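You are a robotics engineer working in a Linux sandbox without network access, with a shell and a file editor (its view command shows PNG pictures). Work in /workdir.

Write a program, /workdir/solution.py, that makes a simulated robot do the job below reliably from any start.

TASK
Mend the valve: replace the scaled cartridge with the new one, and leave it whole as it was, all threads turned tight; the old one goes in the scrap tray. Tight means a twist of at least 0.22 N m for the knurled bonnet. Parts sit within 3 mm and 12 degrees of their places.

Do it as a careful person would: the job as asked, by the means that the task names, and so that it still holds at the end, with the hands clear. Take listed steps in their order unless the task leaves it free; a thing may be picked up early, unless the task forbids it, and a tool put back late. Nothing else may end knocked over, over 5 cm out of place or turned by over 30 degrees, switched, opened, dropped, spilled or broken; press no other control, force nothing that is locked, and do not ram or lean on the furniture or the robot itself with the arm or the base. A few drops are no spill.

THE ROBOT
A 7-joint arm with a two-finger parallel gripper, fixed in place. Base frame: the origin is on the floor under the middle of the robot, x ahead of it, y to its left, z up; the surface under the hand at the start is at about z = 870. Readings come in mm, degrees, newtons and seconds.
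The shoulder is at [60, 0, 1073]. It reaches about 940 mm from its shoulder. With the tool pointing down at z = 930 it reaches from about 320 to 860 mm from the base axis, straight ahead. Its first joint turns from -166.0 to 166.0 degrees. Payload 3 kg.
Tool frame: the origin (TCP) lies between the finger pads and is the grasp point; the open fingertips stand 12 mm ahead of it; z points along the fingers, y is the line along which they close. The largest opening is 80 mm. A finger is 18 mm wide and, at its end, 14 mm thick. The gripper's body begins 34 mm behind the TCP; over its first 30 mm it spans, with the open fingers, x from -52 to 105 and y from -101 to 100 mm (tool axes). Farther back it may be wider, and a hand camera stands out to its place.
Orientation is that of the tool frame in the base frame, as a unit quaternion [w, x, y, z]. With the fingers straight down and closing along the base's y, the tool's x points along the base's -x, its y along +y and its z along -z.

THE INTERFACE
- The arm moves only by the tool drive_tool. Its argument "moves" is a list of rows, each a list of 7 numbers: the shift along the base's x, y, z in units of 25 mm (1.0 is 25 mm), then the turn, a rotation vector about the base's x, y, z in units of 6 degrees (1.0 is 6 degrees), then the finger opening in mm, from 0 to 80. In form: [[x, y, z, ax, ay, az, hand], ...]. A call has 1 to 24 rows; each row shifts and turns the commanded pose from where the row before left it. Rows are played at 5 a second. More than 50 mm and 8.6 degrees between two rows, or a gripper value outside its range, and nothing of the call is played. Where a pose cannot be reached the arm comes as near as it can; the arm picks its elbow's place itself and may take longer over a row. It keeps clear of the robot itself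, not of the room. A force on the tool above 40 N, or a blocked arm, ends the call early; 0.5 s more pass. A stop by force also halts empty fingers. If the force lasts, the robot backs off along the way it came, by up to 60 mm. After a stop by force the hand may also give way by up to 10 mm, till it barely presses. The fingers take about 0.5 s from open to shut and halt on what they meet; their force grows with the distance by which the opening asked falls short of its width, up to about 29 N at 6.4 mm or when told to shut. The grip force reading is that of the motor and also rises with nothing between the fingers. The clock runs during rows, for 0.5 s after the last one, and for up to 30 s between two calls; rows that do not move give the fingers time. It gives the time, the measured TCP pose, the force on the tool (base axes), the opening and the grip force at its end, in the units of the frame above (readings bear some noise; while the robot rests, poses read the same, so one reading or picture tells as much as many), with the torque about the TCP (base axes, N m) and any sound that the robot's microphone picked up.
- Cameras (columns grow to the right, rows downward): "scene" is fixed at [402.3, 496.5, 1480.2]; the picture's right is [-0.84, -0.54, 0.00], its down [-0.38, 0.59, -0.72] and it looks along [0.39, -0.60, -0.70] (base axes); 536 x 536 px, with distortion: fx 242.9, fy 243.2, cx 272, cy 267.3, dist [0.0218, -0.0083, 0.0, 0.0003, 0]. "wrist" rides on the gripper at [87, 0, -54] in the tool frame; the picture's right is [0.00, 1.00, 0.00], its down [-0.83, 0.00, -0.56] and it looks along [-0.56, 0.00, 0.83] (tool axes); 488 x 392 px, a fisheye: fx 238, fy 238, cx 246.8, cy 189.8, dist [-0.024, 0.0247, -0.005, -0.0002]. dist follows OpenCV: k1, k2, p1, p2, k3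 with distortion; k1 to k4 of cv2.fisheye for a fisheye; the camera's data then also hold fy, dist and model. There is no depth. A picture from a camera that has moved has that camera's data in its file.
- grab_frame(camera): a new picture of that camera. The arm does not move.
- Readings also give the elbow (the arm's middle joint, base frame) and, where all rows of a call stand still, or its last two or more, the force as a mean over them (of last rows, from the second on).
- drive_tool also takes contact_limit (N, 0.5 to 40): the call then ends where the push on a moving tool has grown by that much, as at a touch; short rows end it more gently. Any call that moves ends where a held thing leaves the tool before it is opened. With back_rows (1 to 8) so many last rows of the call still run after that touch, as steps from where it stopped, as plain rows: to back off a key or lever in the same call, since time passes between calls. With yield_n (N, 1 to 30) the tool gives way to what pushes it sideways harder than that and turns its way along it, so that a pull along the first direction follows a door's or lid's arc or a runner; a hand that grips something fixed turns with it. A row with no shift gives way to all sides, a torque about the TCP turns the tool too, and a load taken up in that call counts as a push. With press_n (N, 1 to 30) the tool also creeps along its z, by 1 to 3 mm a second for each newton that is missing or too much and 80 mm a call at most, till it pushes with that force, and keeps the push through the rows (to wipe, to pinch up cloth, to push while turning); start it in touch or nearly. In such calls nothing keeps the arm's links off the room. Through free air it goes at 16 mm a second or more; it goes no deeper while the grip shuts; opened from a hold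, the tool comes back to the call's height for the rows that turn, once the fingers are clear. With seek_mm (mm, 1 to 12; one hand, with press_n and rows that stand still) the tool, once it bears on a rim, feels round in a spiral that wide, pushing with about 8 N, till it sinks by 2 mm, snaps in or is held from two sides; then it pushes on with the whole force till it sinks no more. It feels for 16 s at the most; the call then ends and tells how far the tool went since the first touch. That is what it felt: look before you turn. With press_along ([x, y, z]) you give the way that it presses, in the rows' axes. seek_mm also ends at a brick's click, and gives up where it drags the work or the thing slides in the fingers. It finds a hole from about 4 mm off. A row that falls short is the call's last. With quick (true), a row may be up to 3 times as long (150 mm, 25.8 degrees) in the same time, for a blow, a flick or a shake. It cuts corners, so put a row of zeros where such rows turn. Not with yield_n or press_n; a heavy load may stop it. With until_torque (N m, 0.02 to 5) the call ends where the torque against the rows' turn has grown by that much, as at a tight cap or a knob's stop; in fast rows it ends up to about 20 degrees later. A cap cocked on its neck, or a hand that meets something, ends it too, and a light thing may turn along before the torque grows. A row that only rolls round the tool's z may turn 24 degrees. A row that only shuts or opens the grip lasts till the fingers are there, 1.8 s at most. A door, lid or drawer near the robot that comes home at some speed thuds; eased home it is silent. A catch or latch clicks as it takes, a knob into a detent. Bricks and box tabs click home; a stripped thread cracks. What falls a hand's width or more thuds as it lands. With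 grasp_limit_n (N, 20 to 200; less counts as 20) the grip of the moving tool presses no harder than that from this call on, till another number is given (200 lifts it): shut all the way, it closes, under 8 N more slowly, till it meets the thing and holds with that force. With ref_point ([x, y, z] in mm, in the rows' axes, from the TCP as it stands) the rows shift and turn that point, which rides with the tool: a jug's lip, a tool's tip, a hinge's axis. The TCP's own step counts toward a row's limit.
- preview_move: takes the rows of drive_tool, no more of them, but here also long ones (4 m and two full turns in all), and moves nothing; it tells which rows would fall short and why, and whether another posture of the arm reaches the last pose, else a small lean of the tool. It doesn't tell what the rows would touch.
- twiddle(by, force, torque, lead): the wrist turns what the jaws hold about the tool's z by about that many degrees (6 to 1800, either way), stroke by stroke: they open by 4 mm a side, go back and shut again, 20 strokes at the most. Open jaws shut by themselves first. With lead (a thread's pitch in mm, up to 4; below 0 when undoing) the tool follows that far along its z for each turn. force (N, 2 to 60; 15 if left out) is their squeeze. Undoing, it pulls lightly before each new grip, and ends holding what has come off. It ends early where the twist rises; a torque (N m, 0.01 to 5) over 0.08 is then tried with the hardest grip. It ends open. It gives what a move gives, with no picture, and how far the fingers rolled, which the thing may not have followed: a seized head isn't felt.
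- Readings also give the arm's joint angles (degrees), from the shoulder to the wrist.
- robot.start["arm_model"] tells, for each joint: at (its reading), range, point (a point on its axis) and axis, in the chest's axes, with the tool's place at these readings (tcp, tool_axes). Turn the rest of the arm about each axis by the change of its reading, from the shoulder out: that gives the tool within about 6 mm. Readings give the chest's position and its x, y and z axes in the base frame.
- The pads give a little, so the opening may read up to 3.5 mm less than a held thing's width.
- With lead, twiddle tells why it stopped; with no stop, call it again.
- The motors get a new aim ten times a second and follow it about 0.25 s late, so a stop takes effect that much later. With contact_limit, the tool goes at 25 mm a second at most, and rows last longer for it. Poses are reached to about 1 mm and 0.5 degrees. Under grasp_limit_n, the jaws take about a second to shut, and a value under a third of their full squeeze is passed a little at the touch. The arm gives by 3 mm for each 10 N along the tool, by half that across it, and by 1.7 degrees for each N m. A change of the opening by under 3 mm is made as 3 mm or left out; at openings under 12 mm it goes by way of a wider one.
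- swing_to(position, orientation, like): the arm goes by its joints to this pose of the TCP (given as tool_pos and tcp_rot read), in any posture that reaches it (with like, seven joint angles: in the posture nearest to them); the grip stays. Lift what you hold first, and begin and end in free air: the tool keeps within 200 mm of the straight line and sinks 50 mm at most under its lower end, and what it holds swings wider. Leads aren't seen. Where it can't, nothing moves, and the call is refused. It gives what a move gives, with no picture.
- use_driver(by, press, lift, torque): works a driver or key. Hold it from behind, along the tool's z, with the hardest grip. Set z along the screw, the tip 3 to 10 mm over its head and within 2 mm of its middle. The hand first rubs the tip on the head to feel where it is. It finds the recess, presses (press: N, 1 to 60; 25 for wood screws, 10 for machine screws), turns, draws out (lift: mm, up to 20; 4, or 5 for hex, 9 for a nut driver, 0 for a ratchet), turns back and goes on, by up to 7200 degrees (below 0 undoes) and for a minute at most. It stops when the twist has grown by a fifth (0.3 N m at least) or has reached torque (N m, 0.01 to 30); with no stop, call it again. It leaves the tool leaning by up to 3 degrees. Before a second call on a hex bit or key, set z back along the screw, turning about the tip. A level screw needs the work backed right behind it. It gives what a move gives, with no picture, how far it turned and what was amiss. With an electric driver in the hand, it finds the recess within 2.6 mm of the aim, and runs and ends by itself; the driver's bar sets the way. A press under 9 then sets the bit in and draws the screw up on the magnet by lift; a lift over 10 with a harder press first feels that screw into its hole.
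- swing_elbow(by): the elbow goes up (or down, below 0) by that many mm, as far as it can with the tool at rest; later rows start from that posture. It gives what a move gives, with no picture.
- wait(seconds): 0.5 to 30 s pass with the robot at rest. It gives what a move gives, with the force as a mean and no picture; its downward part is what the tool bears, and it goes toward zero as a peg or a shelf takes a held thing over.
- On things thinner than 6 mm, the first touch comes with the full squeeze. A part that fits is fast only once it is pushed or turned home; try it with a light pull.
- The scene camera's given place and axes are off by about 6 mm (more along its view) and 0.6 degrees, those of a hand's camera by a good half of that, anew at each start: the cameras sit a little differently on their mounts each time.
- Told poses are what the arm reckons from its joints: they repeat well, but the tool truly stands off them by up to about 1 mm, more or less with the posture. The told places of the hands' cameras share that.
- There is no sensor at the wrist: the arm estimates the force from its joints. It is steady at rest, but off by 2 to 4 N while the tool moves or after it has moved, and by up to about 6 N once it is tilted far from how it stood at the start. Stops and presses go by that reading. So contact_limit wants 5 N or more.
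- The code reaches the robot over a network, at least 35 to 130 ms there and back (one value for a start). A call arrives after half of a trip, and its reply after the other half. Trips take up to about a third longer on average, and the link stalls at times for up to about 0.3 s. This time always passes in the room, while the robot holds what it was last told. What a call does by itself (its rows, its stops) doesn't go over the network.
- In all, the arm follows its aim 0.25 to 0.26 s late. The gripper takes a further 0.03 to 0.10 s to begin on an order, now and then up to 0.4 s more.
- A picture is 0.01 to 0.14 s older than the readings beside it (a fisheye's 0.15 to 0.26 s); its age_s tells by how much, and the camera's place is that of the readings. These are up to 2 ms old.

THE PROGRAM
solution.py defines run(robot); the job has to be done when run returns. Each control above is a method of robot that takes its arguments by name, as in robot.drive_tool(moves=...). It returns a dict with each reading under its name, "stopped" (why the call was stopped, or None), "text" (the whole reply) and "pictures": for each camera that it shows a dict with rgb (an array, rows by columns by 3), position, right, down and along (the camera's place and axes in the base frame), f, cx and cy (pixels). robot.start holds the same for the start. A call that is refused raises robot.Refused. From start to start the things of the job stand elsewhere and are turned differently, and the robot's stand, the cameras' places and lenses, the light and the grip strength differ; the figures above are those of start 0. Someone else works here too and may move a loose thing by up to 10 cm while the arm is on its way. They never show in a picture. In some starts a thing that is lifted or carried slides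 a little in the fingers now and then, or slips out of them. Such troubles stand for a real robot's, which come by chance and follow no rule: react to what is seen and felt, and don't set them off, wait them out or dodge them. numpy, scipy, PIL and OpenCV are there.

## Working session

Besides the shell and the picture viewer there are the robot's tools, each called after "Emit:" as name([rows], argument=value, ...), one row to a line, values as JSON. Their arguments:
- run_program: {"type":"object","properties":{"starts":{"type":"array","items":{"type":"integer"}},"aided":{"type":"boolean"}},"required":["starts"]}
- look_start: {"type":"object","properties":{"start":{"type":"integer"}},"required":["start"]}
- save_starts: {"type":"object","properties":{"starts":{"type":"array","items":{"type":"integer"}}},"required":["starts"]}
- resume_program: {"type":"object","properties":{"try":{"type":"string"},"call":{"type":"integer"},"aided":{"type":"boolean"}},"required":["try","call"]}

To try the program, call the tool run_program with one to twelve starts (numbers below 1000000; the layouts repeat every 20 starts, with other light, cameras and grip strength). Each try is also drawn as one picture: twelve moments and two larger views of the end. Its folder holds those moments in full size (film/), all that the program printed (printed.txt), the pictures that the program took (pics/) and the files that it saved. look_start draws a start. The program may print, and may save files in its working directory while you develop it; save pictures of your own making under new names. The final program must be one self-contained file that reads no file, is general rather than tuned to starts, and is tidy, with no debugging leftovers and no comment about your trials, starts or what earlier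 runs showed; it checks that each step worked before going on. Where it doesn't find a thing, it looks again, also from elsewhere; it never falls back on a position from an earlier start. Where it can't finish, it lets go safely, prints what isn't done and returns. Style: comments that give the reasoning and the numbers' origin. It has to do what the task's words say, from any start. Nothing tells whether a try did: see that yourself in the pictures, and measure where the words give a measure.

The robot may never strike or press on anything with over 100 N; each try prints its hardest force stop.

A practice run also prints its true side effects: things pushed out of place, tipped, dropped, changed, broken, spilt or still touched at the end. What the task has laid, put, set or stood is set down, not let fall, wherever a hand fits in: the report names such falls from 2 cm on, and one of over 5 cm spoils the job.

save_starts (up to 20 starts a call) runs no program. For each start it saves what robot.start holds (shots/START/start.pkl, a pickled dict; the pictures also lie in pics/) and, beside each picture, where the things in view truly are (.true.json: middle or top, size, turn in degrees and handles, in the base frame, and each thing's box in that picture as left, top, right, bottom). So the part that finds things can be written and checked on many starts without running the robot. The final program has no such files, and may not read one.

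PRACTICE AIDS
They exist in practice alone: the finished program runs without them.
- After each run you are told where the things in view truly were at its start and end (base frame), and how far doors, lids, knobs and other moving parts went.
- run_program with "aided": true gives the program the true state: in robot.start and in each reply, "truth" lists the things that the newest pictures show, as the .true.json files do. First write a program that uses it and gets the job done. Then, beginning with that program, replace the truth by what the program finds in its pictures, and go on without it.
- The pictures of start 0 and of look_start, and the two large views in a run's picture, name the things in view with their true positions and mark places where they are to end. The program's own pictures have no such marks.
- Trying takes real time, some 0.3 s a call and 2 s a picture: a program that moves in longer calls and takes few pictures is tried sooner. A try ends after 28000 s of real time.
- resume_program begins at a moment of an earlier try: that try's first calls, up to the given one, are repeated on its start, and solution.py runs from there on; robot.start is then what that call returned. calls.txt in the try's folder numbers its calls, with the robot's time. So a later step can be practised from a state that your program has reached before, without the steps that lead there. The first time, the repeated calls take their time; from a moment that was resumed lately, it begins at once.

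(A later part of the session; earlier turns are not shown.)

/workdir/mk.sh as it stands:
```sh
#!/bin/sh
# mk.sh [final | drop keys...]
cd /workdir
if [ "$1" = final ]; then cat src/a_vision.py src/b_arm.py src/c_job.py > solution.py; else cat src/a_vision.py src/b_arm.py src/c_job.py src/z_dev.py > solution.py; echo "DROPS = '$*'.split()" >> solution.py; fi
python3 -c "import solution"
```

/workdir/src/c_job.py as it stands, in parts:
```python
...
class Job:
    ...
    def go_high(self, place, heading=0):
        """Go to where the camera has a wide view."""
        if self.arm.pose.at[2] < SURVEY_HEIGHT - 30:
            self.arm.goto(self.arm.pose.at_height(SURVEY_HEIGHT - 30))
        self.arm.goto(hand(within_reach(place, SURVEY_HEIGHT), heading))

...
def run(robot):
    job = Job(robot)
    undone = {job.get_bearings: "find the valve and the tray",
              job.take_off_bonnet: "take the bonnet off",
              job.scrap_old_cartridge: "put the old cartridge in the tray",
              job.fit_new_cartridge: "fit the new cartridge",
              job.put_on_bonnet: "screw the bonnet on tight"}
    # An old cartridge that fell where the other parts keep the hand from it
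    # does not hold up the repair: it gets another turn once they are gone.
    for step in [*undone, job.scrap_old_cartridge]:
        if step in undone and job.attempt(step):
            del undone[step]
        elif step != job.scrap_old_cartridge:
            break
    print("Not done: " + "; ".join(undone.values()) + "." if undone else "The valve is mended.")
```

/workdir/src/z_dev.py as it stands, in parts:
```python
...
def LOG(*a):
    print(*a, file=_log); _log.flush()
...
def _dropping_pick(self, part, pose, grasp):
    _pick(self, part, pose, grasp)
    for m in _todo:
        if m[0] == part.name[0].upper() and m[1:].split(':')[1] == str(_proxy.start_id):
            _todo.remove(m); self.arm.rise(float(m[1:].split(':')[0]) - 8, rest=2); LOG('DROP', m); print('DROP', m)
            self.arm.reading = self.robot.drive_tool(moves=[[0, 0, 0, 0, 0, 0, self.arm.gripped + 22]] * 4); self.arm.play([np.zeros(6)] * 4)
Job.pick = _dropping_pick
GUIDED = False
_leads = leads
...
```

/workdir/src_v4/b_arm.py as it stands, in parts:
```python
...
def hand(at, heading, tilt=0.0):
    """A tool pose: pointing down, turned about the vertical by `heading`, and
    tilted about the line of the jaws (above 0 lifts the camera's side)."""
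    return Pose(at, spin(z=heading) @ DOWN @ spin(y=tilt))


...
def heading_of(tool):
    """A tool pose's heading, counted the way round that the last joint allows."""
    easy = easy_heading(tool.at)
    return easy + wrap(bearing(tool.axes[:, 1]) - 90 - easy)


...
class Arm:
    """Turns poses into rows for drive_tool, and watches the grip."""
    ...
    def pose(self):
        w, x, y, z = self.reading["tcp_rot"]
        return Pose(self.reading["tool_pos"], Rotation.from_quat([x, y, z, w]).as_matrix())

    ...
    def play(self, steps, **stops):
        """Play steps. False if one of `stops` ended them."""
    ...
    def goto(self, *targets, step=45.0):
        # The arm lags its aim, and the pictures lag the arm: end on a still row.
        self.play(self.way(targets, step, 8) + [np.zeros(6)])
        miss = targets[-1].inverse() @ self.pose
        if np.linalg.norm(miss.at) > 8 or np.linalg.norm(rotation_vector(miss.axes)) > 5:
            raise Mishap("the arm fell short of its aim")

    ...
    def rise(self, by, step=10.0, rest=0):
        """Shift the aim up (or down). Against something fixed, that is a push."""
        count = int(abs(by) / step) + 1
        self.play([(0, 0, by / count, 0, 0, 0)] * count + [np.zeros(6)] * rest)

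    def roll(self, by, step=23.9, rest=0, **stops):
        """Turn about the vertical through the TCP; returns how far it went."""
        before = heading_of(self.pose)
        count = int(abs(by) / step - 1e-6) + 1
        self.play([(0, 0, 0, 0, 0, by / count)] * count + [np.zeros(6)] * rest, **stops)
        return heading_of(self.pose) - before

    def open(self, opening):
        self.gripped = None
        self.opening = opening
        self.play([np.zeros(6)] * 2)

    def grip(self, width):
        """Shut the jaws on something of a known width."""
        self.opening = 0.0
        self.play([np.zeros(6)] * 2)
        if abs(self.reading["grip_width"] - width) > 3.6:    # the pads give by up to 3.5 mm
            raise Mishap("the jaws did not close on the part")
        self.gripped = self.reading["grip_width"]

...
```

Emit:
run_program(starts=[202,205,204], aided=true)

```text
start 202: the program ran to its end; ended at 364 s after 285 calls; force stops 0; side effects: none; picture: runs/034_start202/film.png
truly, at the start (base frame, mm): new cartridge middle [530.0, 326.0, 900.0], turned 5.0 degrees; knurled bonnet middle [605.0, 225.0, 973.0], turned -90.0 degrees; scaled cartridge middle [604.0, 225.0, 972.0], turned -90.0 degrees; tray top [508.0, 466.0, 874.0], turned -84.0 degrees; stone sample middle [520.0, 69.0, 878.0], turned -96.0 degrees; shower valve middle [605.0, 225.0, 920.0], turned -90.0 degrees; stone sample middle [521.0, -62.0, 878.0], turned -90.0 degrees; scrap tray middle [508.0, 466.0, 881.0], turned -84.0 degrees
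truly, at the end (base frame, mm): new cartridge middle [604.0, 226.0, 972.0], turned -92.0 degrees; knurled bonnet middle [606.0, 225.0, 973.0], turned -52.0 degrees; scaled cartridge middle [508.0, 466.0, 904.0], turned -90.0 degrees; tray top [508.0, 466.0, 874.0], turned -84.0 degrees; shower valve middle [606.0, 225.0, 920.0], turned -91.0 degrees; canvas drop cloth middle [717.0, 445.0, 891.0], its own corners [[695.0, 453.0, 872.0], [773.0, 321.0, 871.0], [711.0, 394.0, 928.0], [612.0, 581.0, 872.0]], 17% lying open; stone sample middle [520.0, 69.0, 878.0], turned -96.0 degrees; scrap tray middle [508.0, 466.0, 881.0], turned -84.0 degrees; shower valve leaflet middle [938.0, 405.0, 1003.0], turned -93.0 degrees; island cabinet drawer middle [631.0, 450.0, 740.0], slid to 0.0 (shut 0.0, open 400.0); stone sample middle [521.0, -62.0, 878.0], turned -90.0 degrees; flood light head middle [758.0, -95.0, 1023.0], turned to 0.0 degrees (shut 0.0, open 60.0)
truly, parts that move: flood light head turns from 0 (shut) to 60 (open) degrees: 0 at the start, 0 to 0 on the way, 0 at the end; island cabinet drawer slides from 0 (shut) to 400 (open) mm: 0 at the start, 0 to 0 on the way, 0 at the end; drawer cabinet drawer slides from 0 (shut) to 400 (open) mm: 0 at the start, 0 to 0 on the way, 0 at the end
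Trouble: the part slipped out of the fingers.
The bonnet is tight, at 0.53 N m.
The valve is mended.

start 205: the program ran to its end; ended at 392 s after 301 calls; force stops 0; side effects: none; picture: runs/034_start205/film.png
truly, at the start (base frame, mm): new cartridge middle [531.0, 319.0, 900.0], turned -159.0 degrees; knurled bonnet middle [605.0, 225.0, 973.0], turned -90.0 degrees; scaled cartridge middle [604.0, 225.0, 972.0], turned -90.0 degrees; tray top [520.0, 462.0, 874.0], turned -112.0 degrees
truly, at the end (base frame, mm): new cartridge middle [603.0, 225.0, 972.0], turned -93.0 degrees; knurled bonnet middle [605.0, 226.0, 973.0], turned -49.0 degrees; scaled cartridge middle [518.0, 461.0, 904.0], turned -90.0 degrees; tray top [520.0, 462.0, 874.0], turned -112.0 degrees; shower valve middle [605.0, 226.0, 920.0], turned -91.0 degrees; canvas drop cloth middle [717.0, 445.0, 891.0], its own corners [[694.0, 453.0, 872.0], [772.0, 321.0, 871.0], [711.0, 395.0, 928.0], [612.0, 581.0, 872.0]], 17% lying open; stone sample middle [520.0, 70.0, 878.0], turned -96.0 degrees; scrap tray middle [520.0, 462.0, 881.0], turned -112.0 degrees; island cabinet drawer middle [631.0, 450.0, 740.0], slid to 0.0 (shut 0.0, open 400.0); shower valve leaflet middle [934.0, 434.0, 1003.0], turned -83.0 degrees; flood light head middle [758.0, -94.0, 1023.0], turned to 0.0 degrees (shut 0.0, open 60.0)
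truly, parts that move: flood light head turns from 0 (shut) to 60 (open) degrees: 0 at the start, 0 to 0 on the way, 0 at the end; island cabinet drawer slides from 0 (shut) to 400 (open) mm: 0 at the start, 0 to 0 on the way, 0 at the end; drawer cabinet drawer slides from 0 (shut) to 400 (open) mm: 0 at the start, 0 to 0 on the way, 0 at the end
Trouble: the new cartridge has moved.
The bonnet is tight, at 0.47 N m.
The valve is mended.

start 204: the program ran to its end; ended at 346 s after 260 calls; force stops 0; side effects: none; picture: runs/034_start204/film.png
truly, at the start (base frame, mm): new cartridge middle [609.0, 330.0, 900.0], turned -98.0 degrees; knurled bonnet middle [655.0, 225.0, 973.0], turned -90.0 degrees; scaled cartridge middle [654.0, 225.0, 972.0], turned -90.0 degrees; tray top [545.0, 439.0, 874.0], turned -91.0 degrees; stone sample middle [571.0, -62.0, 878.0], turned -90.0 degrees; stone sample middle [570.0, 70.0, 878.0], turned -96.0 degrees; flood light head middle [808.0, -94.0, 1023.0], turned to 0.0 degrees (shut 0.0, open 60.0); shower valve middle [655.0, 225.0, 920.0], turned -90.0 degrees
truly, at the end (base frame, mm): new cartridge middle [653.0, 226.0, 972.0], turned -91.0 degrees; knurled bonnet middle [655.0, 226.0, 973.0], turned -48.0 degrees; scaled cartridge middle [544.0, 438.0, 904.0], turned -90.0 degrees; tray top [545.0, 439.0, 874.0], turned -91.0 degrees; shower valve middle [655.0, 226.0, 920.0], turned -90.0 degrees; canvas drop cloth middle [767.0, 445.0, 891.0], its own corners [[744.0, 453.0, 872.0], [822.0, 321.0, 871.0], [761.0, 395.0, 928.0], [662.0, 581.0, 872.0]], 17% lying open; scrap tray middle [545.0, 439.0, 881.0], turned -91.0 degrees; stone sample middle [570.0, 70.0, 878.0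], turned -96.0 degrees; island cabinet drawer middle [681.0, 450.0, 740.0], slid to 0.0 (shut 0.0, open 400.0); stone sample middle [571.0, -62.0, 878.0], turned -90.0 degrees; shower valve leaflet middle [994.0, 432.0, 1003.0], turned -92.0 degrees; flood light head middle [808.0, -94.0, 1023.0], turned to 0.0 degrees (shut 0.0, open 60.0)
truly, parts that move: flood light head turns from 0 (shut) to 60 (open) degrees: 0 at the start, 0 to 0 on the way, 0 at the end; island cabinet drawer slides from 0 (shut) to 400 (open) mm: 0 at the start, 0 to 0 on the way, 0 at the end; drawer cabinet drawer slides from 0 (shut) to 400 (open) mm: 0 at the start, 0 to 0 on the way, 0 at the end
The bonnet is tight, at 0.66 N m.
The valve is mended.
```

```bash
cd /workdir && for r in 034_start202 034_start205 034_start204; do echo == $r; grep -n "!!\|pull_off\|until.*stopped\|LEADS" runs/$r/log.txt | cut -c1-150; done; grep -B8 -A3 "!! pick the new" runs/034_start205/log.txt | cut -c1-220; grep -B3 -A12 "!! .*slipped" runs/034_start202/log.txt | cut -c1-200 | head -24
```

```text
== 034_start202
19:LEADS new cartridge [[530.0, 330.0, 886.0], [510.0, 225.0, 926.0]] truth [530.0, 326.0, 900.0]
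84:>> pull_off
88:<< pull_off True 
137:!! scrap_old_cartridge the part slipped out of the fingers
== 034_start205
18:LEADS new cartridge [[529.0, 316.0, 894.0], [509.0, 226.0, 918.0]] truth [531.0, 319.0, 900.0]
83:>> pull_off
87:<< pull_off True 
188:!! pick the new cartridge has moved
189:!! fit_new_cartridge the new cartridge has moved
213:LEADS new cartridge [[474.0, 326.0, 886.0], [509.0, 226.0, 918.0]] truth [471.0, 328.0, 900.0]
== 034_start204
18:LEADS new cartridge [[610.0, 330.0, 886.0], [560.0, 225.0, 918.0]] truth [609.0, 330.0, 900.0]
83:>> pull_off
87:<< pull_off True 
>> handiest new cartridge . .
<< handiest Grasp<[531.4, 318.3, 925.6] yaw -69.0 lean 180.0> h 111 
>> pick new cartridge <[531.4, 318.3, 870.1] yaw 111.0 lean 0.0> Grasp<[531.4, 318.3, 925.6] yaw -69.0 lean 180.0> h 111
#119 t167.6 2r  [530.8, 358.3, 1060.0] h89.8 l0.2 F [0.9, 0.1, 1.3] Mz 0.05 w 30.3 K[697,97,884]-40/0 S[518,461,904]-90/0 N[531,319,900]-159/0 V[604,226,920]-90 
#120 t169.0 4r  [531.6, 318.4, 1059.3] h111.1 l0.3 F [-0.4, 2.3, 1.0] Mz 0.13 w 30.3 K[697,97,884]-40/0 S[518,461,904]-90/0 N[531,319,900]-159/0 V[604,226,920]-90 
#121 t170.2 3r  [531.4, 318.1, 980.4] h111.0 l0.2 F [0.7, -0.4, 1.2] Mz 0.17 w 30.3 K[697,97,884]-40/0 S[518,461,904]-90/0 N[473,328,900]-155/0 V[604,226,920]-90 
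#122 PIC 20 K[697,97,884]-40/0 S[518,461,904]-90/0 N[473,328,900]-155/0 V[604,226,920]-90
     fit pick Fit(<[531.4, 318.3, 870.1] yaw 111.0 lean 0.0> sup 0.00)
!! pick the new cartridge has moved
!! fit_new_cartridge the new cartridge has moved
>> recover
#123 t171.6 2r  [531.5, 318.4, 980.9] h111.0 l0.2 F [0.8, -0.3, 0.9] Mz 0.15 w 44.5 K[697,97,884]-40/0 S[518,461,904]-90/0 N[471,328,900]-155/0 V[604,226,920]-90 
#97 t136.0 2r  [604.9, 224.8, 997.7] h90.4 l0.3 F [-1.6, -0.4, 1.9] Mz -0.04 w 8.3 K[693,97,884]-40/0 S[604,225,973]-90/1 N[530,326,900]5/0 V[605,225,920]-90 
<< close_on None grip <[0.2, -0.0, 55.7] yaw 90.2 lean 179.8>[ 0.004  0.    -1.   ] part <[604.8, 224.4, 942.0] yaw -179.8 lean 0.1>
#98 t137.4 5r  [604.8, 224.6, 1039.8] h90.4 l0.3 F [0.1, 1.0, 1.3] Mz -0.25 w 0.0 K[693,97,884]-40/0 S[603,225,972]-88/0 N[530,326,900]5/0 V[605,225,920]-90 stopped in row 5: the held thing left the t
!! scrap_old_cartridge the part slipped out of the fingers
>> recover
#99 t138.5 2r  [604.7, 224.5, 1039.7] h90.4 l0.3 F [0.0, 0.9, 1.3] Mz -0.25 w 14.0 K[693,97,884]-40/0 S[603,225,972]-88/0 N[530,326,900]5/0 V[605,225,920]-90 
#100 t139.5 2r  [604.6, 224.6, 1060.3] h90.4 l0.3 F [0.3, 0.6, 1.0] Mz -0.07 w 14.0 K[693,97,884]-40/0 S[603,225,972]-88/0 N[530,326,900]5/0 V[605,225,920]-90 
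#101 t140.6 3r  [604.6, 224.6, 1060.0] h90.4 l0.3 F [0.3, 0.6, 1.0] Mz -0.07 w 14.0 K[693,97,884]-40/0 S[603,225,972]-88/0 N[530,326,900]5/0 V[605,225,920]-90 
<< recover None 
>> scrap_old_cartridge
>> locate new cartridge
#102 t142.4 6r  [529.7, 367.3, 1059.6] h90.3 l0.3 F [-1.2, 0.7, -1.2] Mz -0.04 w 14.0 K[693,97,884]-40/0 S[603,225,972]-88/0 N[530,326,900]5/0 V[605,225,920]-90 
#103 PIC 14 K[693,97,884]-40/0 S[603,225,972]-88/0 N[530,326,900]5/0 V[605,225,920]-90
     fit find_standing Fit(<[530.1, 327.6, 870.1] yaw 0.0 lean 0.0> sup 0.64)
     fit find_standing Fit(<[532.2, 332.1, 869.9] yaw 0.0 lean 0.0> sup 0.34)
     fit find_standing Fit(<[527.9, 333.6, 870.0] yaw 0.0 lean 0.0> sup 0.20)
```

```bash
cd /workdir && python3 - <<'E'
p='src/z_dev.py'; s=open(p).read()
s=s.replace('GUIDED = False','''_pull = Job.pull_off
def _dropping_pull(self):
    r = _pull(self)
    for m in _todo:
        if r and m[0] == 'U':
            _todo.remove(m); self.arm.rise(float(m[1:]), step=20); LOG('DROP', m); print('DROP', m)
            self.arm.reading = self.robot.drive_tool(moves=[[0, 0, 0, 0, 0, 0, self.arm.gripped + 22]] * 4); self.arm.play([np.zeros(6)] * 4)
    return r
Job.pull_off = _dropping_pull
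GUIDED = False''').replace("if m[0] == part.name[0].upper() and","if ':' in m and m[0] == part.name[0].upper() and")
open(p,'w').write(s)
E
./mk.sh U15 U40
```

```text
(no output)
```

Emit:
run_program(starts=[205,110], aided=true)

```text
start 205: the program ran to its end; ended at 381 s after 292 calls; force stops 0; side effects: none; picture: runs/035_start205/film.png
truly, at the start (base frame, mm): new cartridge middle [531.0, 319.0, 900.0], turned -159.0 degrees; knurled bonnet middle [605.0, 225.0, 973.0], turned -90.0 degrees; scaled cartridge middle [604.0, 225.0, 972.0], turned -90.0 degrees; tray top [520.0, 462.0, 874.0], turned -112.0 degrees
truly, at the end (base frame, mm): new cartridge middle [603.0, 226.0, 972.0], turned -90.0 degrees; knurled bonnet middle [604.0, 226.0, 973.0], turned 43.0 degrees; scaled cartridge middle [517.0, 462.0, 904.0], turned -90.0 degrees; tray top [520.0, 462.0, 874.0], turned -112.0 degrees; shower valve middle [604.0, 226.0, 920.0], turned -90.0 degrees; canvas drop cloth middle [717.0, 445.0, 891.0], its own corners [[694.0, 453.0, 872.0], [772.0, 321.0, 871.0], [711.0, 395.0, 928.0], [612.0, 581.0, 872.0]], 17% lying open; scrap tray middle [520.0, 462.0, 881.0], turned -112.0 degrees; stone sample middle [520.0, 70.0, 878.0], turned -96.0 degrees; island cabinet drawer middle [631.0, 450.0, 740.0], slid to 0.0 (shut 0.0, open 400.0); shower valve leaflet middle [934.0, 434.0, 1003.0], turned -83.0 degrees; flood light head middle [758.0, -94.0, 1023.0], turned to 0.0 degrees (shut 0.0, open 60.0)
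truly, parts that move: flood light head turns from 0 (shut) to 60 (open) degrees: 0 at the start, 0 to 0 on the way, 0 at the end; island cabinet drawer slides from 0 (shut) to 400 (open) mm: 0 at the start, 0 to 0 on the way, 0 at the end; drawer cabinet drawer slides from 0 (shut) to 400 (open) mm: 0 at the start, 0 to 0 on the way, 0 at the end
DROP U15
Trouble: the part slipped out of the fingers.
DROP U40
Trouble: the part slipped out of the fingers.
The bonnet is tight, at 0.46 N m.
The valve is mended.

start 110: the program ran to its end; ended at 455 s after 400 calls; force stops 0; side effects: none; picture: runs/035_start110/film.png
truly, at the start (base frame, mm): new cartridge middle [509.0, 347.0, 900.0], turned -10.0 degrees; knurled bonnet middle [605.0, 225.0, 973.0], turned -90.0 degrees; scaled cartridge middle [604.0, 225.0, 972.0], turned -90.0 degrees; tray top [530.0, 459.0, 874.0], turned -78.0 degrees; stone sample middle [521.0, -62.0, 878.0], turned -90.0 degrees; stone sample middle [520.0, 70.0, 878.0], turned -96.0 degrees; flood light head middle [758.0, -94.0, 1023.0], turned to 0.0 degrees (shut 0.0, open 60.0); hammer middle [720.0, -350.0, 886.0], turned -175.0 degrees; cup hinge middle [520.0, -38.0, 725.0], turned 13.0 degrees
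truly, at the end (base frame, mm): new cartridge middle [603.0, 225.0, 972.0], turned -89.0 degrees; knurled bonnet middle [604.0, 226.0, 973.0], turned -156.0 degrees; scaled cartridge middle [528.0, 459.0, 904.0], turned -90.0 degrees; tray top [530.0, 459.0, 874.0], turned -78.0 degrees; shower valve middle [604.0, 226.0, 920.0], turned -91.0 degrees; canvas drop cloth middle [717.0, 445.0, 891.0], its own corners [[694.0, 453.0, 872.0], [772.0, 321.0, 871.0], [711.0, 395.0, 928.0], [612.0, 581.0, 872.0]], 17% lying open; scrap tray middle [530.0, 459.0, 881.0], turned -78.0 degrees; stone sample middle [520.0, 70.0, 878.0], turned -96.0 degrees; island cabinet drawer middle [631.0, 450.0, 740.0], slid to 0.0 (shut 0.0, open 400.0); shower valve leaflet middle [924.0, 468.0, 1003.0], turned -97.0 degrees
truly, parts that move: flood light head turns from 0 (shut) to 60 (open) degrees: 0 at the start, 0 to 0 on the way, 0 at the end; island cabinet drawer slides from 0 (shut) to 400 (open) mm: 0 at the start, 0 to 0 on the way, 0 at the end; drawer cabinet drawer slides from 0 (shut) to 400 (open) mm: 0 at the start, 0 to 0 on the way, 0 at the end
DROP U15
Trouble: the part slipped out of the fingers.
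DROP U40
Trouble: the part slipped out of the fingers.
The bonnet is tight, at 0.57 N m.
The valve is mended.
```

```bash
cd /workdir && sed -n '/>> put_on_bonnet/,$p' runs/035_start110/log.txt | grep -v " 1r  \[" | sed 's/ S\[.*V\[/ V[/' | cut -c1-210 | tail -62
```

```text
     fit check_grip Fit(<[605.4, 227.3, 1009.4] yaw 0.5 lean 0.3> sup 0.23)
<< check_grip None grip <[-0.3, 0.2, 18.9] yaw -90.1 lean 179.6>[ 0.006  0.003 -1.   ] part <[605.7, 226.2, 1017.0] yaw 0.5 lean 0.3>
     fit bring_over_valve Fit(<[605.0, 226.9, 870.0] yaw -179.7 lean 0.0> sup 0.74)
<< bring_over_valve None valve <[605.0, 226.9, 870.0] yaw -179.7 lean 0.0>
>> feed <[605.0, 226.9, 970.0] yaw 0.4 lean 0.0> 1003.00 3.50
#195 t257.1 2r  [604.6, 227.1, 1025.5] h90.4 l0.7 F [-1.0, 0.5, 0.7] Mz -0.03 w 50.5 K[605,227,1020]52/1 V[605,226,920]-90 
#197 t263.2 24r conta [605.4, 227.7, 990.7] h90.4 l0.7 F [-2.0, -0.4, 1.0] Mz -0.08 w 50.5 K[606,227,985]52/1 V[605,226,920]-90 
#198 t264.6 6r conta [605.5, 227.7, 989.1] h90.4 l0.7 F [-1.9, -0.1, 2.0] Mz -0.07 w 50.5 K[606,227,984]52/1 V[605,226,920]-90 stopped in row 4: the force on the tool changed by as much as was aske
#199 t266.0 5r conta [605.3, 227.7, 989.1] h90.4 l0.7 F [-2.6, 0.1, 2.3] Mz -0.07 w 50.5 K[605,227,984]52/1 V[605,226,920]-90 stopped in row 4: the force on the tool changed by as much as was aske
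<< feed None 
#200 t267.1 2r  [606.3, 227.2, 988.9] h90.4 l0.7 F [-3.1, 0.3, 2.1] Mz -0.17 w 65.7 K[606,229,983]54/4 V[605,226,920]-90 
#201 t268.1 2r  [604.0, 226.2, 986.0] h90.4 l0.2 F [-2.3, -0.8, 2.4] Mz -0.07 w 65.7 K[606,229,983]54/4 V[605,226,920]-90 
>> screw_down
#203 t269.8 2r  [604.0, 226.2, 985.9] h90.4 l0.2 F [-2.4, -0.7, 2.5] Mz -0.07 w 65.7 K[606,229,983]54/4 V[605,226,920]-90 
#204 t271.1 4r  [603.9, 226.4, 985.9] h173.3 l0.4 F [-1.7, 0.6, 0.2] Mz -0.11 w 65.7 K[606,229,983]54/4 V[605,226,920]-90 
#206 t273.0 2r  [604.2, 226.5, 985.5] h173.0 l0.4 F [-1.5, 1.0, -0.5] Mz -0.1 w 50.5 K[605,226,982]52/3 V[605,226,920]-90 
#208 t276.6 9r until [605.3, 225.8, 985.5] h-23.4 l0.6 F [0.0, -0.5, 1.1] Mz -0.15 w 50.5 K[605,225,982]-145/3 V[605,226,920]-90 
#209 t278.1 2r  [605.3, 225.8, 985.4] h-23.5 l0.6 F [-4.2, -1.6, -1.4] Mz -0.17 w 66.5 K[605,226,981]-145/0 V[605,226,920]-90 
#210 t280.5 9r  [604.2, 226.1, 985.1] h173.9 l0.1 F [0.3, -2.3, 0.1] Mz -0.07 w 66.5 K[605,226,981]-145/0 V[605,226,920]-90 
#212 t282.8 2r  [604.6, 226.4, 984.9] h173.7 l0.1 F [1.1, -1.4, 0.9] Mz 0.01 w 50.9 K[605,226,981]-145/0 V[605,226,920]-90 
#214 t285.9 9r until [604.8, 226.1, 983.7] h-22.1 l0.1 F [0.8, 1.7, 0.7] Mz -0.12 w 50.9 K[605,226,980]19/0 V[605,226,920]-90 
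#215 t287.1 2r  [604.5, 225.9, 983.4] h-21.6 l0.1 F [-1.3, 0.3, 1.4] Mz -0.11 w 65.7 K[605,226,980]19/0 V[605,226,920]-90 
#216 t289.4 9r  [603.9, 225.9, 983.8] h173.2 l0.3 F [-1.2, 0.5, -0.5] Mz -0.08 w 65.7 K[605,226,980]19/0 V[605,226,920]-90 
#218 t291.8 2r  [604.0, 226.0, 983.9] h172.8 l0.3 F [-0.8, -0.3, -0.3] Mz -0.13 w 50.9 K[605,225,980]19/0 V[605,225,920]-90 
#220 t295.5 9r until [604.9, 225.8, 982.7] h-23.2 l0.4 F [0.9, -1.3, 1.0] Mz -0.12 w 50.9 K[605,225,979]-177/0 V[605,225,920]-90 
#221 t296.4 2r  [604.5, 225.9, 982.5] h-22.8 l0.3 F [-1.4, -0.7, 0.8] Mz -0.15 w 65.7 K[605,225,979]-177/0 V[605,225,920]-90 
#222 t298.7 9r  [604.7, 225.6, 982.8] h173.3 l0.3 F [-0.4, -1.8, 0.5] Mz -0.04 w 65.7 K[605,225,979]-177/0 V[605,225,920]-90 
#224 t301.1 2r  [604.3, 225.9, 982.4] h173.1 l0.3 F [-1.3, -2.4, 1.2] Mz -0.11 w 50.2 K[605,225,979]-176/0 V[605,225,920]-90 
#226 t304.2 9r until [604.7, 225.8, 981.2] h-22.3 l0.2 F [-2.5, 0.8, -0.2] Mz -0.18 w 50.2 K[605,225,978]-12/0 V[605,225,920]-90 
#227 t305.3 2r  [604.7, 225.7, 981.2] h-22.3 l0.2 F [-2.5, 0.5, -0.4] Mz -0.13 w 66.1 K[605,225,978]-12/0 V[605,225,920]-90 
#228 t307.7 9r  [604.1, 226.2, 980.9] h173.5 l0.4 F [-1.0, -1.9, 0.1] Mz -0.03 w 66.1 K[605,225,978]-12/0 V[605,225,920]-90 
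#230 t310.1 2r  [604.0, 226.1, 981.6] h173.1 l0.4 F [-0.5, -0.7, 0.1] Mz -0.03 w 50.9 K[605,226,978]-12/0 V[605,226,920]-90 
#232 t313.1 9r until [604.6, 225.8, 980.5] h-22.8 l0.3 F [0.1, -0.6, 0.4] Mz 0.07 w 50.9 K[604,225,977]152/0 V[604,225,920]-90 
#233 t314.3 2r  [604.2, 226.0, 980.4] h-22.5 l0.5 F [-2.6, 0.1, -0.3] Mz 0.01 w 65.7 K[604,225,977]152/0 V[604,225,920]-90 
#234 t316.6 9r  [603.9, 226.9, 980.7] h173.6 l0.2 F [-0.8, -1.4, -0.8] Mz -0.08 w 65.7 K[604,225,977]152/0 V[604,225,920]-90 
#236 t319.0 2r  [604.2, 226.2, 981.0] h173.1 l0.3 F [-0.6, -1.6, -1.1] Mz 0.03 w 50.9 K[604,226,977]152/0 V[604,226,920]-90 
#238 t322.1 9r until [604.6, 226.4, 979.8] h-22.1 l0.3 F [-2.1, -0.2, 2.1] Mz -0.03 w 50.9 K[604,226,976]-43/0 V[604,226,920]-90 
#239 t323.2 2r  [604.6, 226.4, 979.8] h-22.1 l0.3 F [-2.8, 0.0, 1.8] Mz 0.01 w 66.1 K[604,226,976]-43/0 V[604,226,920]-90 
#240 t325.6 9r  [604.3, 226.5, 979.9] h173.7 l0.2 F [-1.7, 0.4, 0.3] Mz -0.14 w 66.1 K[604,226,976]-43/0 V[604,226,920]-90 
#242 t327.5 2r  [604.2, 226.5, 979.7] h173.2 l0.2 F [-1.6, 1.0, 0.0] Mz 0.03 w 50.2 K[604,226,976]-43/0 V[604,226,920]-90 
#244 t330.8 9r until [604.6, 226.0, 978.8] h-22.3 l0.2 F [-0.2, -0.5, 3.8] Mz -0.04 w 50.2 K[604,226,975]122/0 V[604,226,920]-90 
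#245 t331.9 2r  [604.4, 225.9, 978.4] h-22.3 l0.2 F [-0.2, 0.4, 1.1] Mz -0.01 w 66.1 K[604,226,975]122/0 V[604,226,920]-90 
#246 t334.2 9r  [603.7, 226.1, 978.0] h173.5 l0.1 F [-1.8, 1.4, 0.9] Mz -0.08 w 66.1 K[604,226,975]122/0 V[604,226,920]-90 
#248 t336.6 2r  [603.8, 226.2, 978.4] h173.1 l0.1 F [0.6, 1.3, 1.5] Mz -0.09 w 50.5 K[604,226,975]122/0 V[604,226,920]-90 
>> tighten
#358 t418.4 2r  [603.9, 226.4, 973.8] h-42.5 l0.1 F [-1.2, 0.8, -0.5] Mz -0.04 w 65.7 K[604,226,973]-94/0 V[604,226,920]-90 
<< tighten -0.24 
#359 t419.4 2r  [604.0, 226.4, 973.9] h-42.5 l0.1 F [-1.0, 0.8, -0.3] Mz -0.04 w 65.7 K[604,226,973]-94/0 V[604,226,920]-90 
#360 t421.9 10r  [603.8, 225.7, 973.8] h173.2 l0.3 F [-2.8, 1.1, -1.3] Mz -0.04 w 65.7 K[604,226,973]-94/0 V[604,226,920]-90 
#362 t424.3 2r  [604.2, 225.9, 977.5] h172.7 l0.3 F [-2.8, 0.0, -0.5] Mz -0.04 w 50.9 K[604,225,973]-94/0 V[604,225,920]-90 
>> tighten
#396 t450.6 2r  [604.2, 226.2, 976.7] h110.0 l0.2 F [-2.5, 0.6, 0.0] Mz -0.04 w 65.7 K[604,226,973]-156/0 V[604,226,920]-91 
<< tighten 0.57 
#397 t452.1 5r  [604.2, 225.7, 1057.1] h108.8 l0.2 F [0.5, 0.8, 0.7] Mz -0.02 w 65.7 K[604,226,973]-156/0 V[604,226,920]-91 
#398 t453.3 3r  [604.3, 225.9, 1059.8] h108.8 l0.3 F [-0.2, 1.7, -0.9] Mz -0.12 w 65.7 K[604,226,973]-156/0 V[604,226,920]-91 
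<< screw_down 0.57 
>> look_at_valve
#399 t454.6 4r  [604.5, 267.7, 1060.1] h90.1 l0.3 F [-3.1, -0.9, -0.9] Mz -0.1 w 65.7 K[604,226,973]-156/0 V[604,226,920]-91 
#400 PIC 31 K[604,226,973]-156/0 V[604,226,920]-91
<< look_at_valve . valve <[603.8, 226.7, 870.0] yaw 179.6 lean 0.0>
<< height_on_valve bonnet -1.37
<< put_on_bonnet None 
```

```bash
cd /workdir && tail -3 runs/031_start205/calls.txt; cat src/a_vision.py src/b_arm.py > solution.py && cat >> solution.py <<'E'

def run(robot):
    arm=Arm(robot)
    def truth():
        T={t['name']:t for t in robot.grab_frame(camera='wrist')['truth']}
        return T['knurled bonnet'],T.get('shower valve',{'yaw':None})
    b,v=truth(); print(b['yaw'],v['yaw'])
    h=heading_of(arm.pose)
    arm.open(66.); arm.goto(hand((*b['centre'][:2],1060),h)); arm.goto(hand((*b['centre'][:2],978),h),step=20); arm.grip(50.8); arm.rise(-6,rest=2)
    m0=arm.reading['moment'][2]; out=[]
    for i in range(12):
        arm.roll(-1,rest=1); b,v=truth(); out.append(f"{arm.reading['moment'][2]-m0:.2f}@{b['yaw']:.0f}/{v['yaw']}")
        if arm.reading['moment'][2]-m0>.7: break
    print('cw',*out); m=arm.reading['moment'][2]; arm.open(66.); print('fall',m-arm.reading['moment'][2])
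E
```

```text
294 397.6 s drive_tool
295 400.7 s drive_tool
296 400.9 s grab_frame
```

Emit:
resume_program(try="031_start205", call=296, aided=true)

```text
start 205: the program ran to its end; ended at 417 s after 21 calls; force stops 0; side effects: none; picture: runs/036_start205/film.png
truly, at the start (base frame, mm): new cartridge middle [531.0, 319.0, 900.0], turned -159.0 degrees; knurled bonnet middle [605.0, 225.0, 973.0], turned -90.0 degrees; scaled cartridge middle [604.0, 225.0, 972.0], turned -90.0 degrees; tray top [520.0, 462.0, 874.0], turned -112.0 degrees
truly, at the end (base frame, mm): new cartridge middle [607.0, 225.0, 972.0], turned 18.0 degrees; knurled bonnet middle [606.0, 226.0, 973.0], turned -174.0 degrees; scaled cartridge middle [519.0, 462.0, 904.0], turned 45.0 degrees; tray top [520.0, 462.0, 874.0], turned -112.0 degrees; shower valve middle [606.0, 226.0, 920.0], turned 19.0 degrees; stone sample middle [521.0, 61.0, 878.0], turned -101.0 degrees; canvas drop cloth middle [717.0, 445.0, 891.0], its own corners [[694.0, 453.0, 872.0], [772.0, 321.0, 871.0], [711.0, 395.0, 928.0], [612.0, 581.0, 872.0]], 17% lying open; scrap tray middle [520.0, 462.0, 881.0], turned -112.0 degrees; stone sample middle [521.0, -62.0, 878.0], turned -90.0 degrees; island cabinet drawer middle [631.0, 450.0, 740.0], slid to 0.0 (shut 0.0, open 400.0); flood light head middle [758.0, -94.0, 1023.0], turned to 0.0 degrees (shut 0.0, open 60.0); shower valve leaflet middle [934.0, 434.0, 1003.0], turned -83.0 degrees; flood light middle [808.0, -136.0, 955.0], turned -130.0 degrees; drawer cabinet drawer middle [631.0, -152.0, 740.0], slid to 0.0 (shut 0.0, open 400.0)
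truly, parts that move: island cabinet drawer slides from 0 (shut) to 400 (open) mm: 0 at the start, 0 to 0 on the way, 0 at the end; flood light head turns from 0 (shut) to 60 (open) degrees: 0 at the start, 0 to 0 on the way, 0 at the end; drawer cabinet drawer slides from 0 (shut) to 400 (open) mm: 0 at the start, 0 to 0 on the way, 0 at the end
-169.0 20.0
cw 0.23@-169/20.0 0.14@-170/19.0 0.11@-171/19.0 0.59@-172/19.0 0.24@-173/19.0 0.56@-174/19.0 0.75@-174/19.0
fall 0.93
```

```bash
cd /workdir && cat src/a_vision.py src/b_arm.py > solution.py && cat >> solution.py <<'E'

def run(robot):
    arm=Arm(robot)
    def truth():
        T={t['name']:t for t in robot.grab_frame(camera='wrist')['truth']}
        return T['knurled bonnet'],T.get('shower valve',{'yaw':None})
    b,v=truth(); print(b['yaw'],v['yaw'])
    h=heading_of(arm.pose)
    arm.open(66.); arm.goto(hand((*b['centre'][:2],1060),h)); arm.goto(hand((*b['centre'][:2],978),h),step=20)
    out=[]
    for by in (-1,-1,-1.5,2,2,2,2,2,2,2):
        z=arm.pose.at[2]; arm.grip(50.8); arm.rise(-4.5,rest=2); arm.roll(by,rest=2); m=arm.reading['moment'][2]; arm.open(66.); f=m-arm.reading['moment'][2]
        b,v=truth(); out.append(f"{by}: {f:.2f}@{b['yaw']-v['yaw']:.0f}"); arm.rise(z-arm.pose.at[2],rest=1)
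    print(*out,sep=' | ')
E
```

```text
(no output)
```

Emit:
resume_program(try="031_start205", call=296, aided=true)

```text
start 205: the program crashed; ended at 446 s after 42 calls; force stops 1, the hardest at 45 N; side effects: wj valve is still touched; wj bonnet is still touched; wj cartridge is still touched; picture: runs/037_start205/film.png
truly, at the start (base frame, mm): new cartridge middle [531.0, 319.0, 900.0], turned -159.0 degrees; knurled bonnet middle [605.0, 225.0, 973.0], turned -90.0 degrees; scaled cartridge middle [604.0, 225.0, 972.0], turned -90.0 degrees; tray top [520.0, 462.0, 874.0], turned -112.0 degrees
truly, at the end (base frame, mm): new cartridge middle [606.0, 224.0, 972.0], turned 19.0 degrees; knurled bonnet middle [606.0, 226.0, 973.0], turned -171.0 degrees; scaled cartridge middle [519.0, 462.0, 904.0], turned 45.0 degrees; tray top [520.0, 462.0, 874.0], turned -112.0 degrees; shower valve middle [606.0, 226.0, 920.0], turned 19.0 degrees; stone sample middle [521.0, 61.0, 878.0], turned -101.0 degrees; canvas drop cloth middle [717.0, 445.0, 891.0], its own corners [[694.0, 453.0, 872.0], [772.0, 321.0, 871.0], [711.0, 395.0, 928.0], [612.0, 581.0, 872.0]], 17% lying open; scrap tray middle [520.0, 462.0, 881.0], turned -112.0 degrees; stone sample middle [521.0, -62.0, 878.0], turned -90.0 degrees; island cabinet drawer middle [631.0, 450.0, 740.0], slid to 0.0 (shut 0.0, open 400.0); flood light head middle [758.0, -94.0, 1023.0], turned to 0.0 degrees (shut 0.0, open 60.0); shower valve leaflet middle [934.0, 434.0, 1003.0], turned -83.0 degrees; flood light middle [808.0, -136.0, 955.0], turned -130.0 degrees; drawer cabinet drawer middle [631.0, -152.0, 740.0], slid to 0.0 (shut 0.0, open 400.0)
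truly, parts that move: flood light head turns from 0 (shut) to 60 (open) degrees: 0 at the start, 0 to 0 on the way, 0 at the end; island cabinet drawer slides from 0 (shut) to 400 (open) mm: 0 at the start, 0 to 0 on the way, 0 at the end; drawer cabinet drawer slides from 0 (shut) to 400 (open) mm: 0 at the start, 0 to 0 on the way, 0 at the end
-169.0 20.0
Traceback (most recent call last):
  File "solution.py", line 759, in run
    z=arm.pose.at[2]; arm.grip(50.8); arm.rise(-4.5,rest=2); arm.roll(by,rest=2); m=arm.reading['moment'][2]; arm.open(66.); f=m-arm.reading['moment'][2]
                                      ~~~~~~~~^^^^^^^^^^^^^
  File "solution.py", line 722, in rise
    self.play([(0, 0, by / count, 0, 0, 0)] * count + [np.zeros(6)] * rest)
    ~~~~~~~~~^^^^^^^^^^^^^^^^^^^^^^^^^^^^^^^^^^^^^^^^^^^^^^^^^^^^^^^^^^^^^^
  File "solution.py", line 678, in play
    raise Mishap(self.reading["stopped"])
<run_path>.Mishap: stopped in row 2: the force on the tool passed its limit at 45 N (the readings are from after the stop); the commanded pose is now the measured one
```

```bash
cd /workdir && sed -i 's/z=arm.pose.at\[2\]; arm.grip/z=978; arm.grip/; s/out.append(f"{by}: {f:.2f}@{b\[.yaw.\]-v\[.yaw.\]:.0f}")/print(f"{by}: {f:.2f}@{b[chr(121)+chr(97)+chr(119)]-v[chr(121)+chr(97)+chr(119)]:.0f}",end=" | ")/' solution.py && tail -5 solution.py
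```

```text
    out=[]
    for by in (-1,-1,-1.5,2,2,2,2,2,2,2):
        z=978; arm.grip(50.8); arm.rise(-4.5,rest=2); arm.roll(by,rest=2); m=arm.reading['moment'][2]; arm.open(66.); f=m-arm.reading['moment'][2]
        b,v=truth(); print(f"{by}: {f:.2f}@{b[chr(121)+chr(97)+chr(119)]-v[chr(121)+chr(97)+chr(119)]:.0f}",end=" | "); arm.rise(z-arm.pose.at[2],rest=1)
    print(*out,sep=' | ')
```

Emit:
resume_program(try="031_start205", call=296, aided=true)

```text
start 205: the program ran to its end; ended at 470 s after 64 calls; force stops 0; side effects: none; picture: runs/038_start205/film.png
truly, at the start (base frame, mm): new cartridge middle [531.0, 319.0, 900.0], turned -159.0 degrees; knurled bonnet middle [605.0, 225.0, 973.0], turned -90.0 degrees; scaled cartridge middle [604.0, 225.0, 972.0], turned -90.0 degrees; tray top [520.0, 462.0, 874.0], turned -112.0 degrees
truly, at the end (base frame, mm): new cartridge middle [606.0, 224.0, 972.0], turned 19.0 degrees; knurled bonnet middle [605.0, 226.0, 973.0], turned -160.0 degrees; scaled cartridge middle [519.0, 462.0, 904.0], turned 45.0 degrees; tray top [520.0, 462.0, 874.0], turned -112.0 degrees; shower valve middle [605.0, 226.0, 920.0], turned 19.0 degrees; stone sample middle [521.0, 61.0, 878.0], turned -101.0 degrees; canvas drop cloth middle [717.0, 445.0, 891.0], its own corners [[694.0, 453.0, 872.0], [772.0, 321.0, 871.0], [711.0, 395.0, 928.0], [612.0, 581.0, 872.0]], 17% lying open; scrap tray middle [520.0, 462.0, 881.0], turned -112.0 degrees; stone sample middle [521.0, -62.0, 878.0], turned -90.0 degrees; island cabinet drawer middle [631.0, 450.0, 740.0], slid to 0.0 (shut 0.0, open 400.0); flood light head middle [758.0, -94.0, 1023.0], turned to 0.0 degrees (shut 0.0, open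 60.0); shower valve leaflet middle [934.0, 434.0, 1003.0], turned -83.0 degrees; flood light middle [808.0, -136.0, 955.0], turned -130.0 degrees; drawer cabinet drawer middle [631.0, -152.0, 740.0], slid to 0.0 (shut 0.0, open 400.0)
truly, parts that move: flood light head turns from 0 (shut) to 60 (open) degrees: 0 at the start, 0 to 0 on the way, 0 at the end; island cabinet drawer slides from 0 (shut) to 400 (open) mm: 0 at the start, 0 to 0 on the way, 0 at the end; drawer cabinet drawer slides from 0 (shut) to 400 (open) mm: 0 at the start, 0 to 0 on the way, 0 at the end
-169.0 20.0
-1: 0.36@-188 | -1: 0.56@-189 | -1.5: 0.22@-189 | 2: -0.40@-189 | 2: -0.32@-187 | 2: -0.34@-186 | 2: 0.13@-184 | 2: -0.08@-183 | 2: 0.03@-181 | 2: -0.05@-179 |
```

```bash
cd /workdir && python3 - <<'E'
p='src/c_job.py'; s=open(p).read()
def rep(a,b):
    global s
    assert s.count(a)==1,a
    s=s.replace(a,b)
rep('''            break
    print("Not done: "''','''            break
    with suppress(Mishap, robot.Refused):
        job.go_high(job.arm.pose.at)    # leave the hand well clear
    print("Not done: "''')
open(p,'w').write(s)
E
./mk.sh final; cp solution.py final_v2.py
```

```text
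(no output)
```

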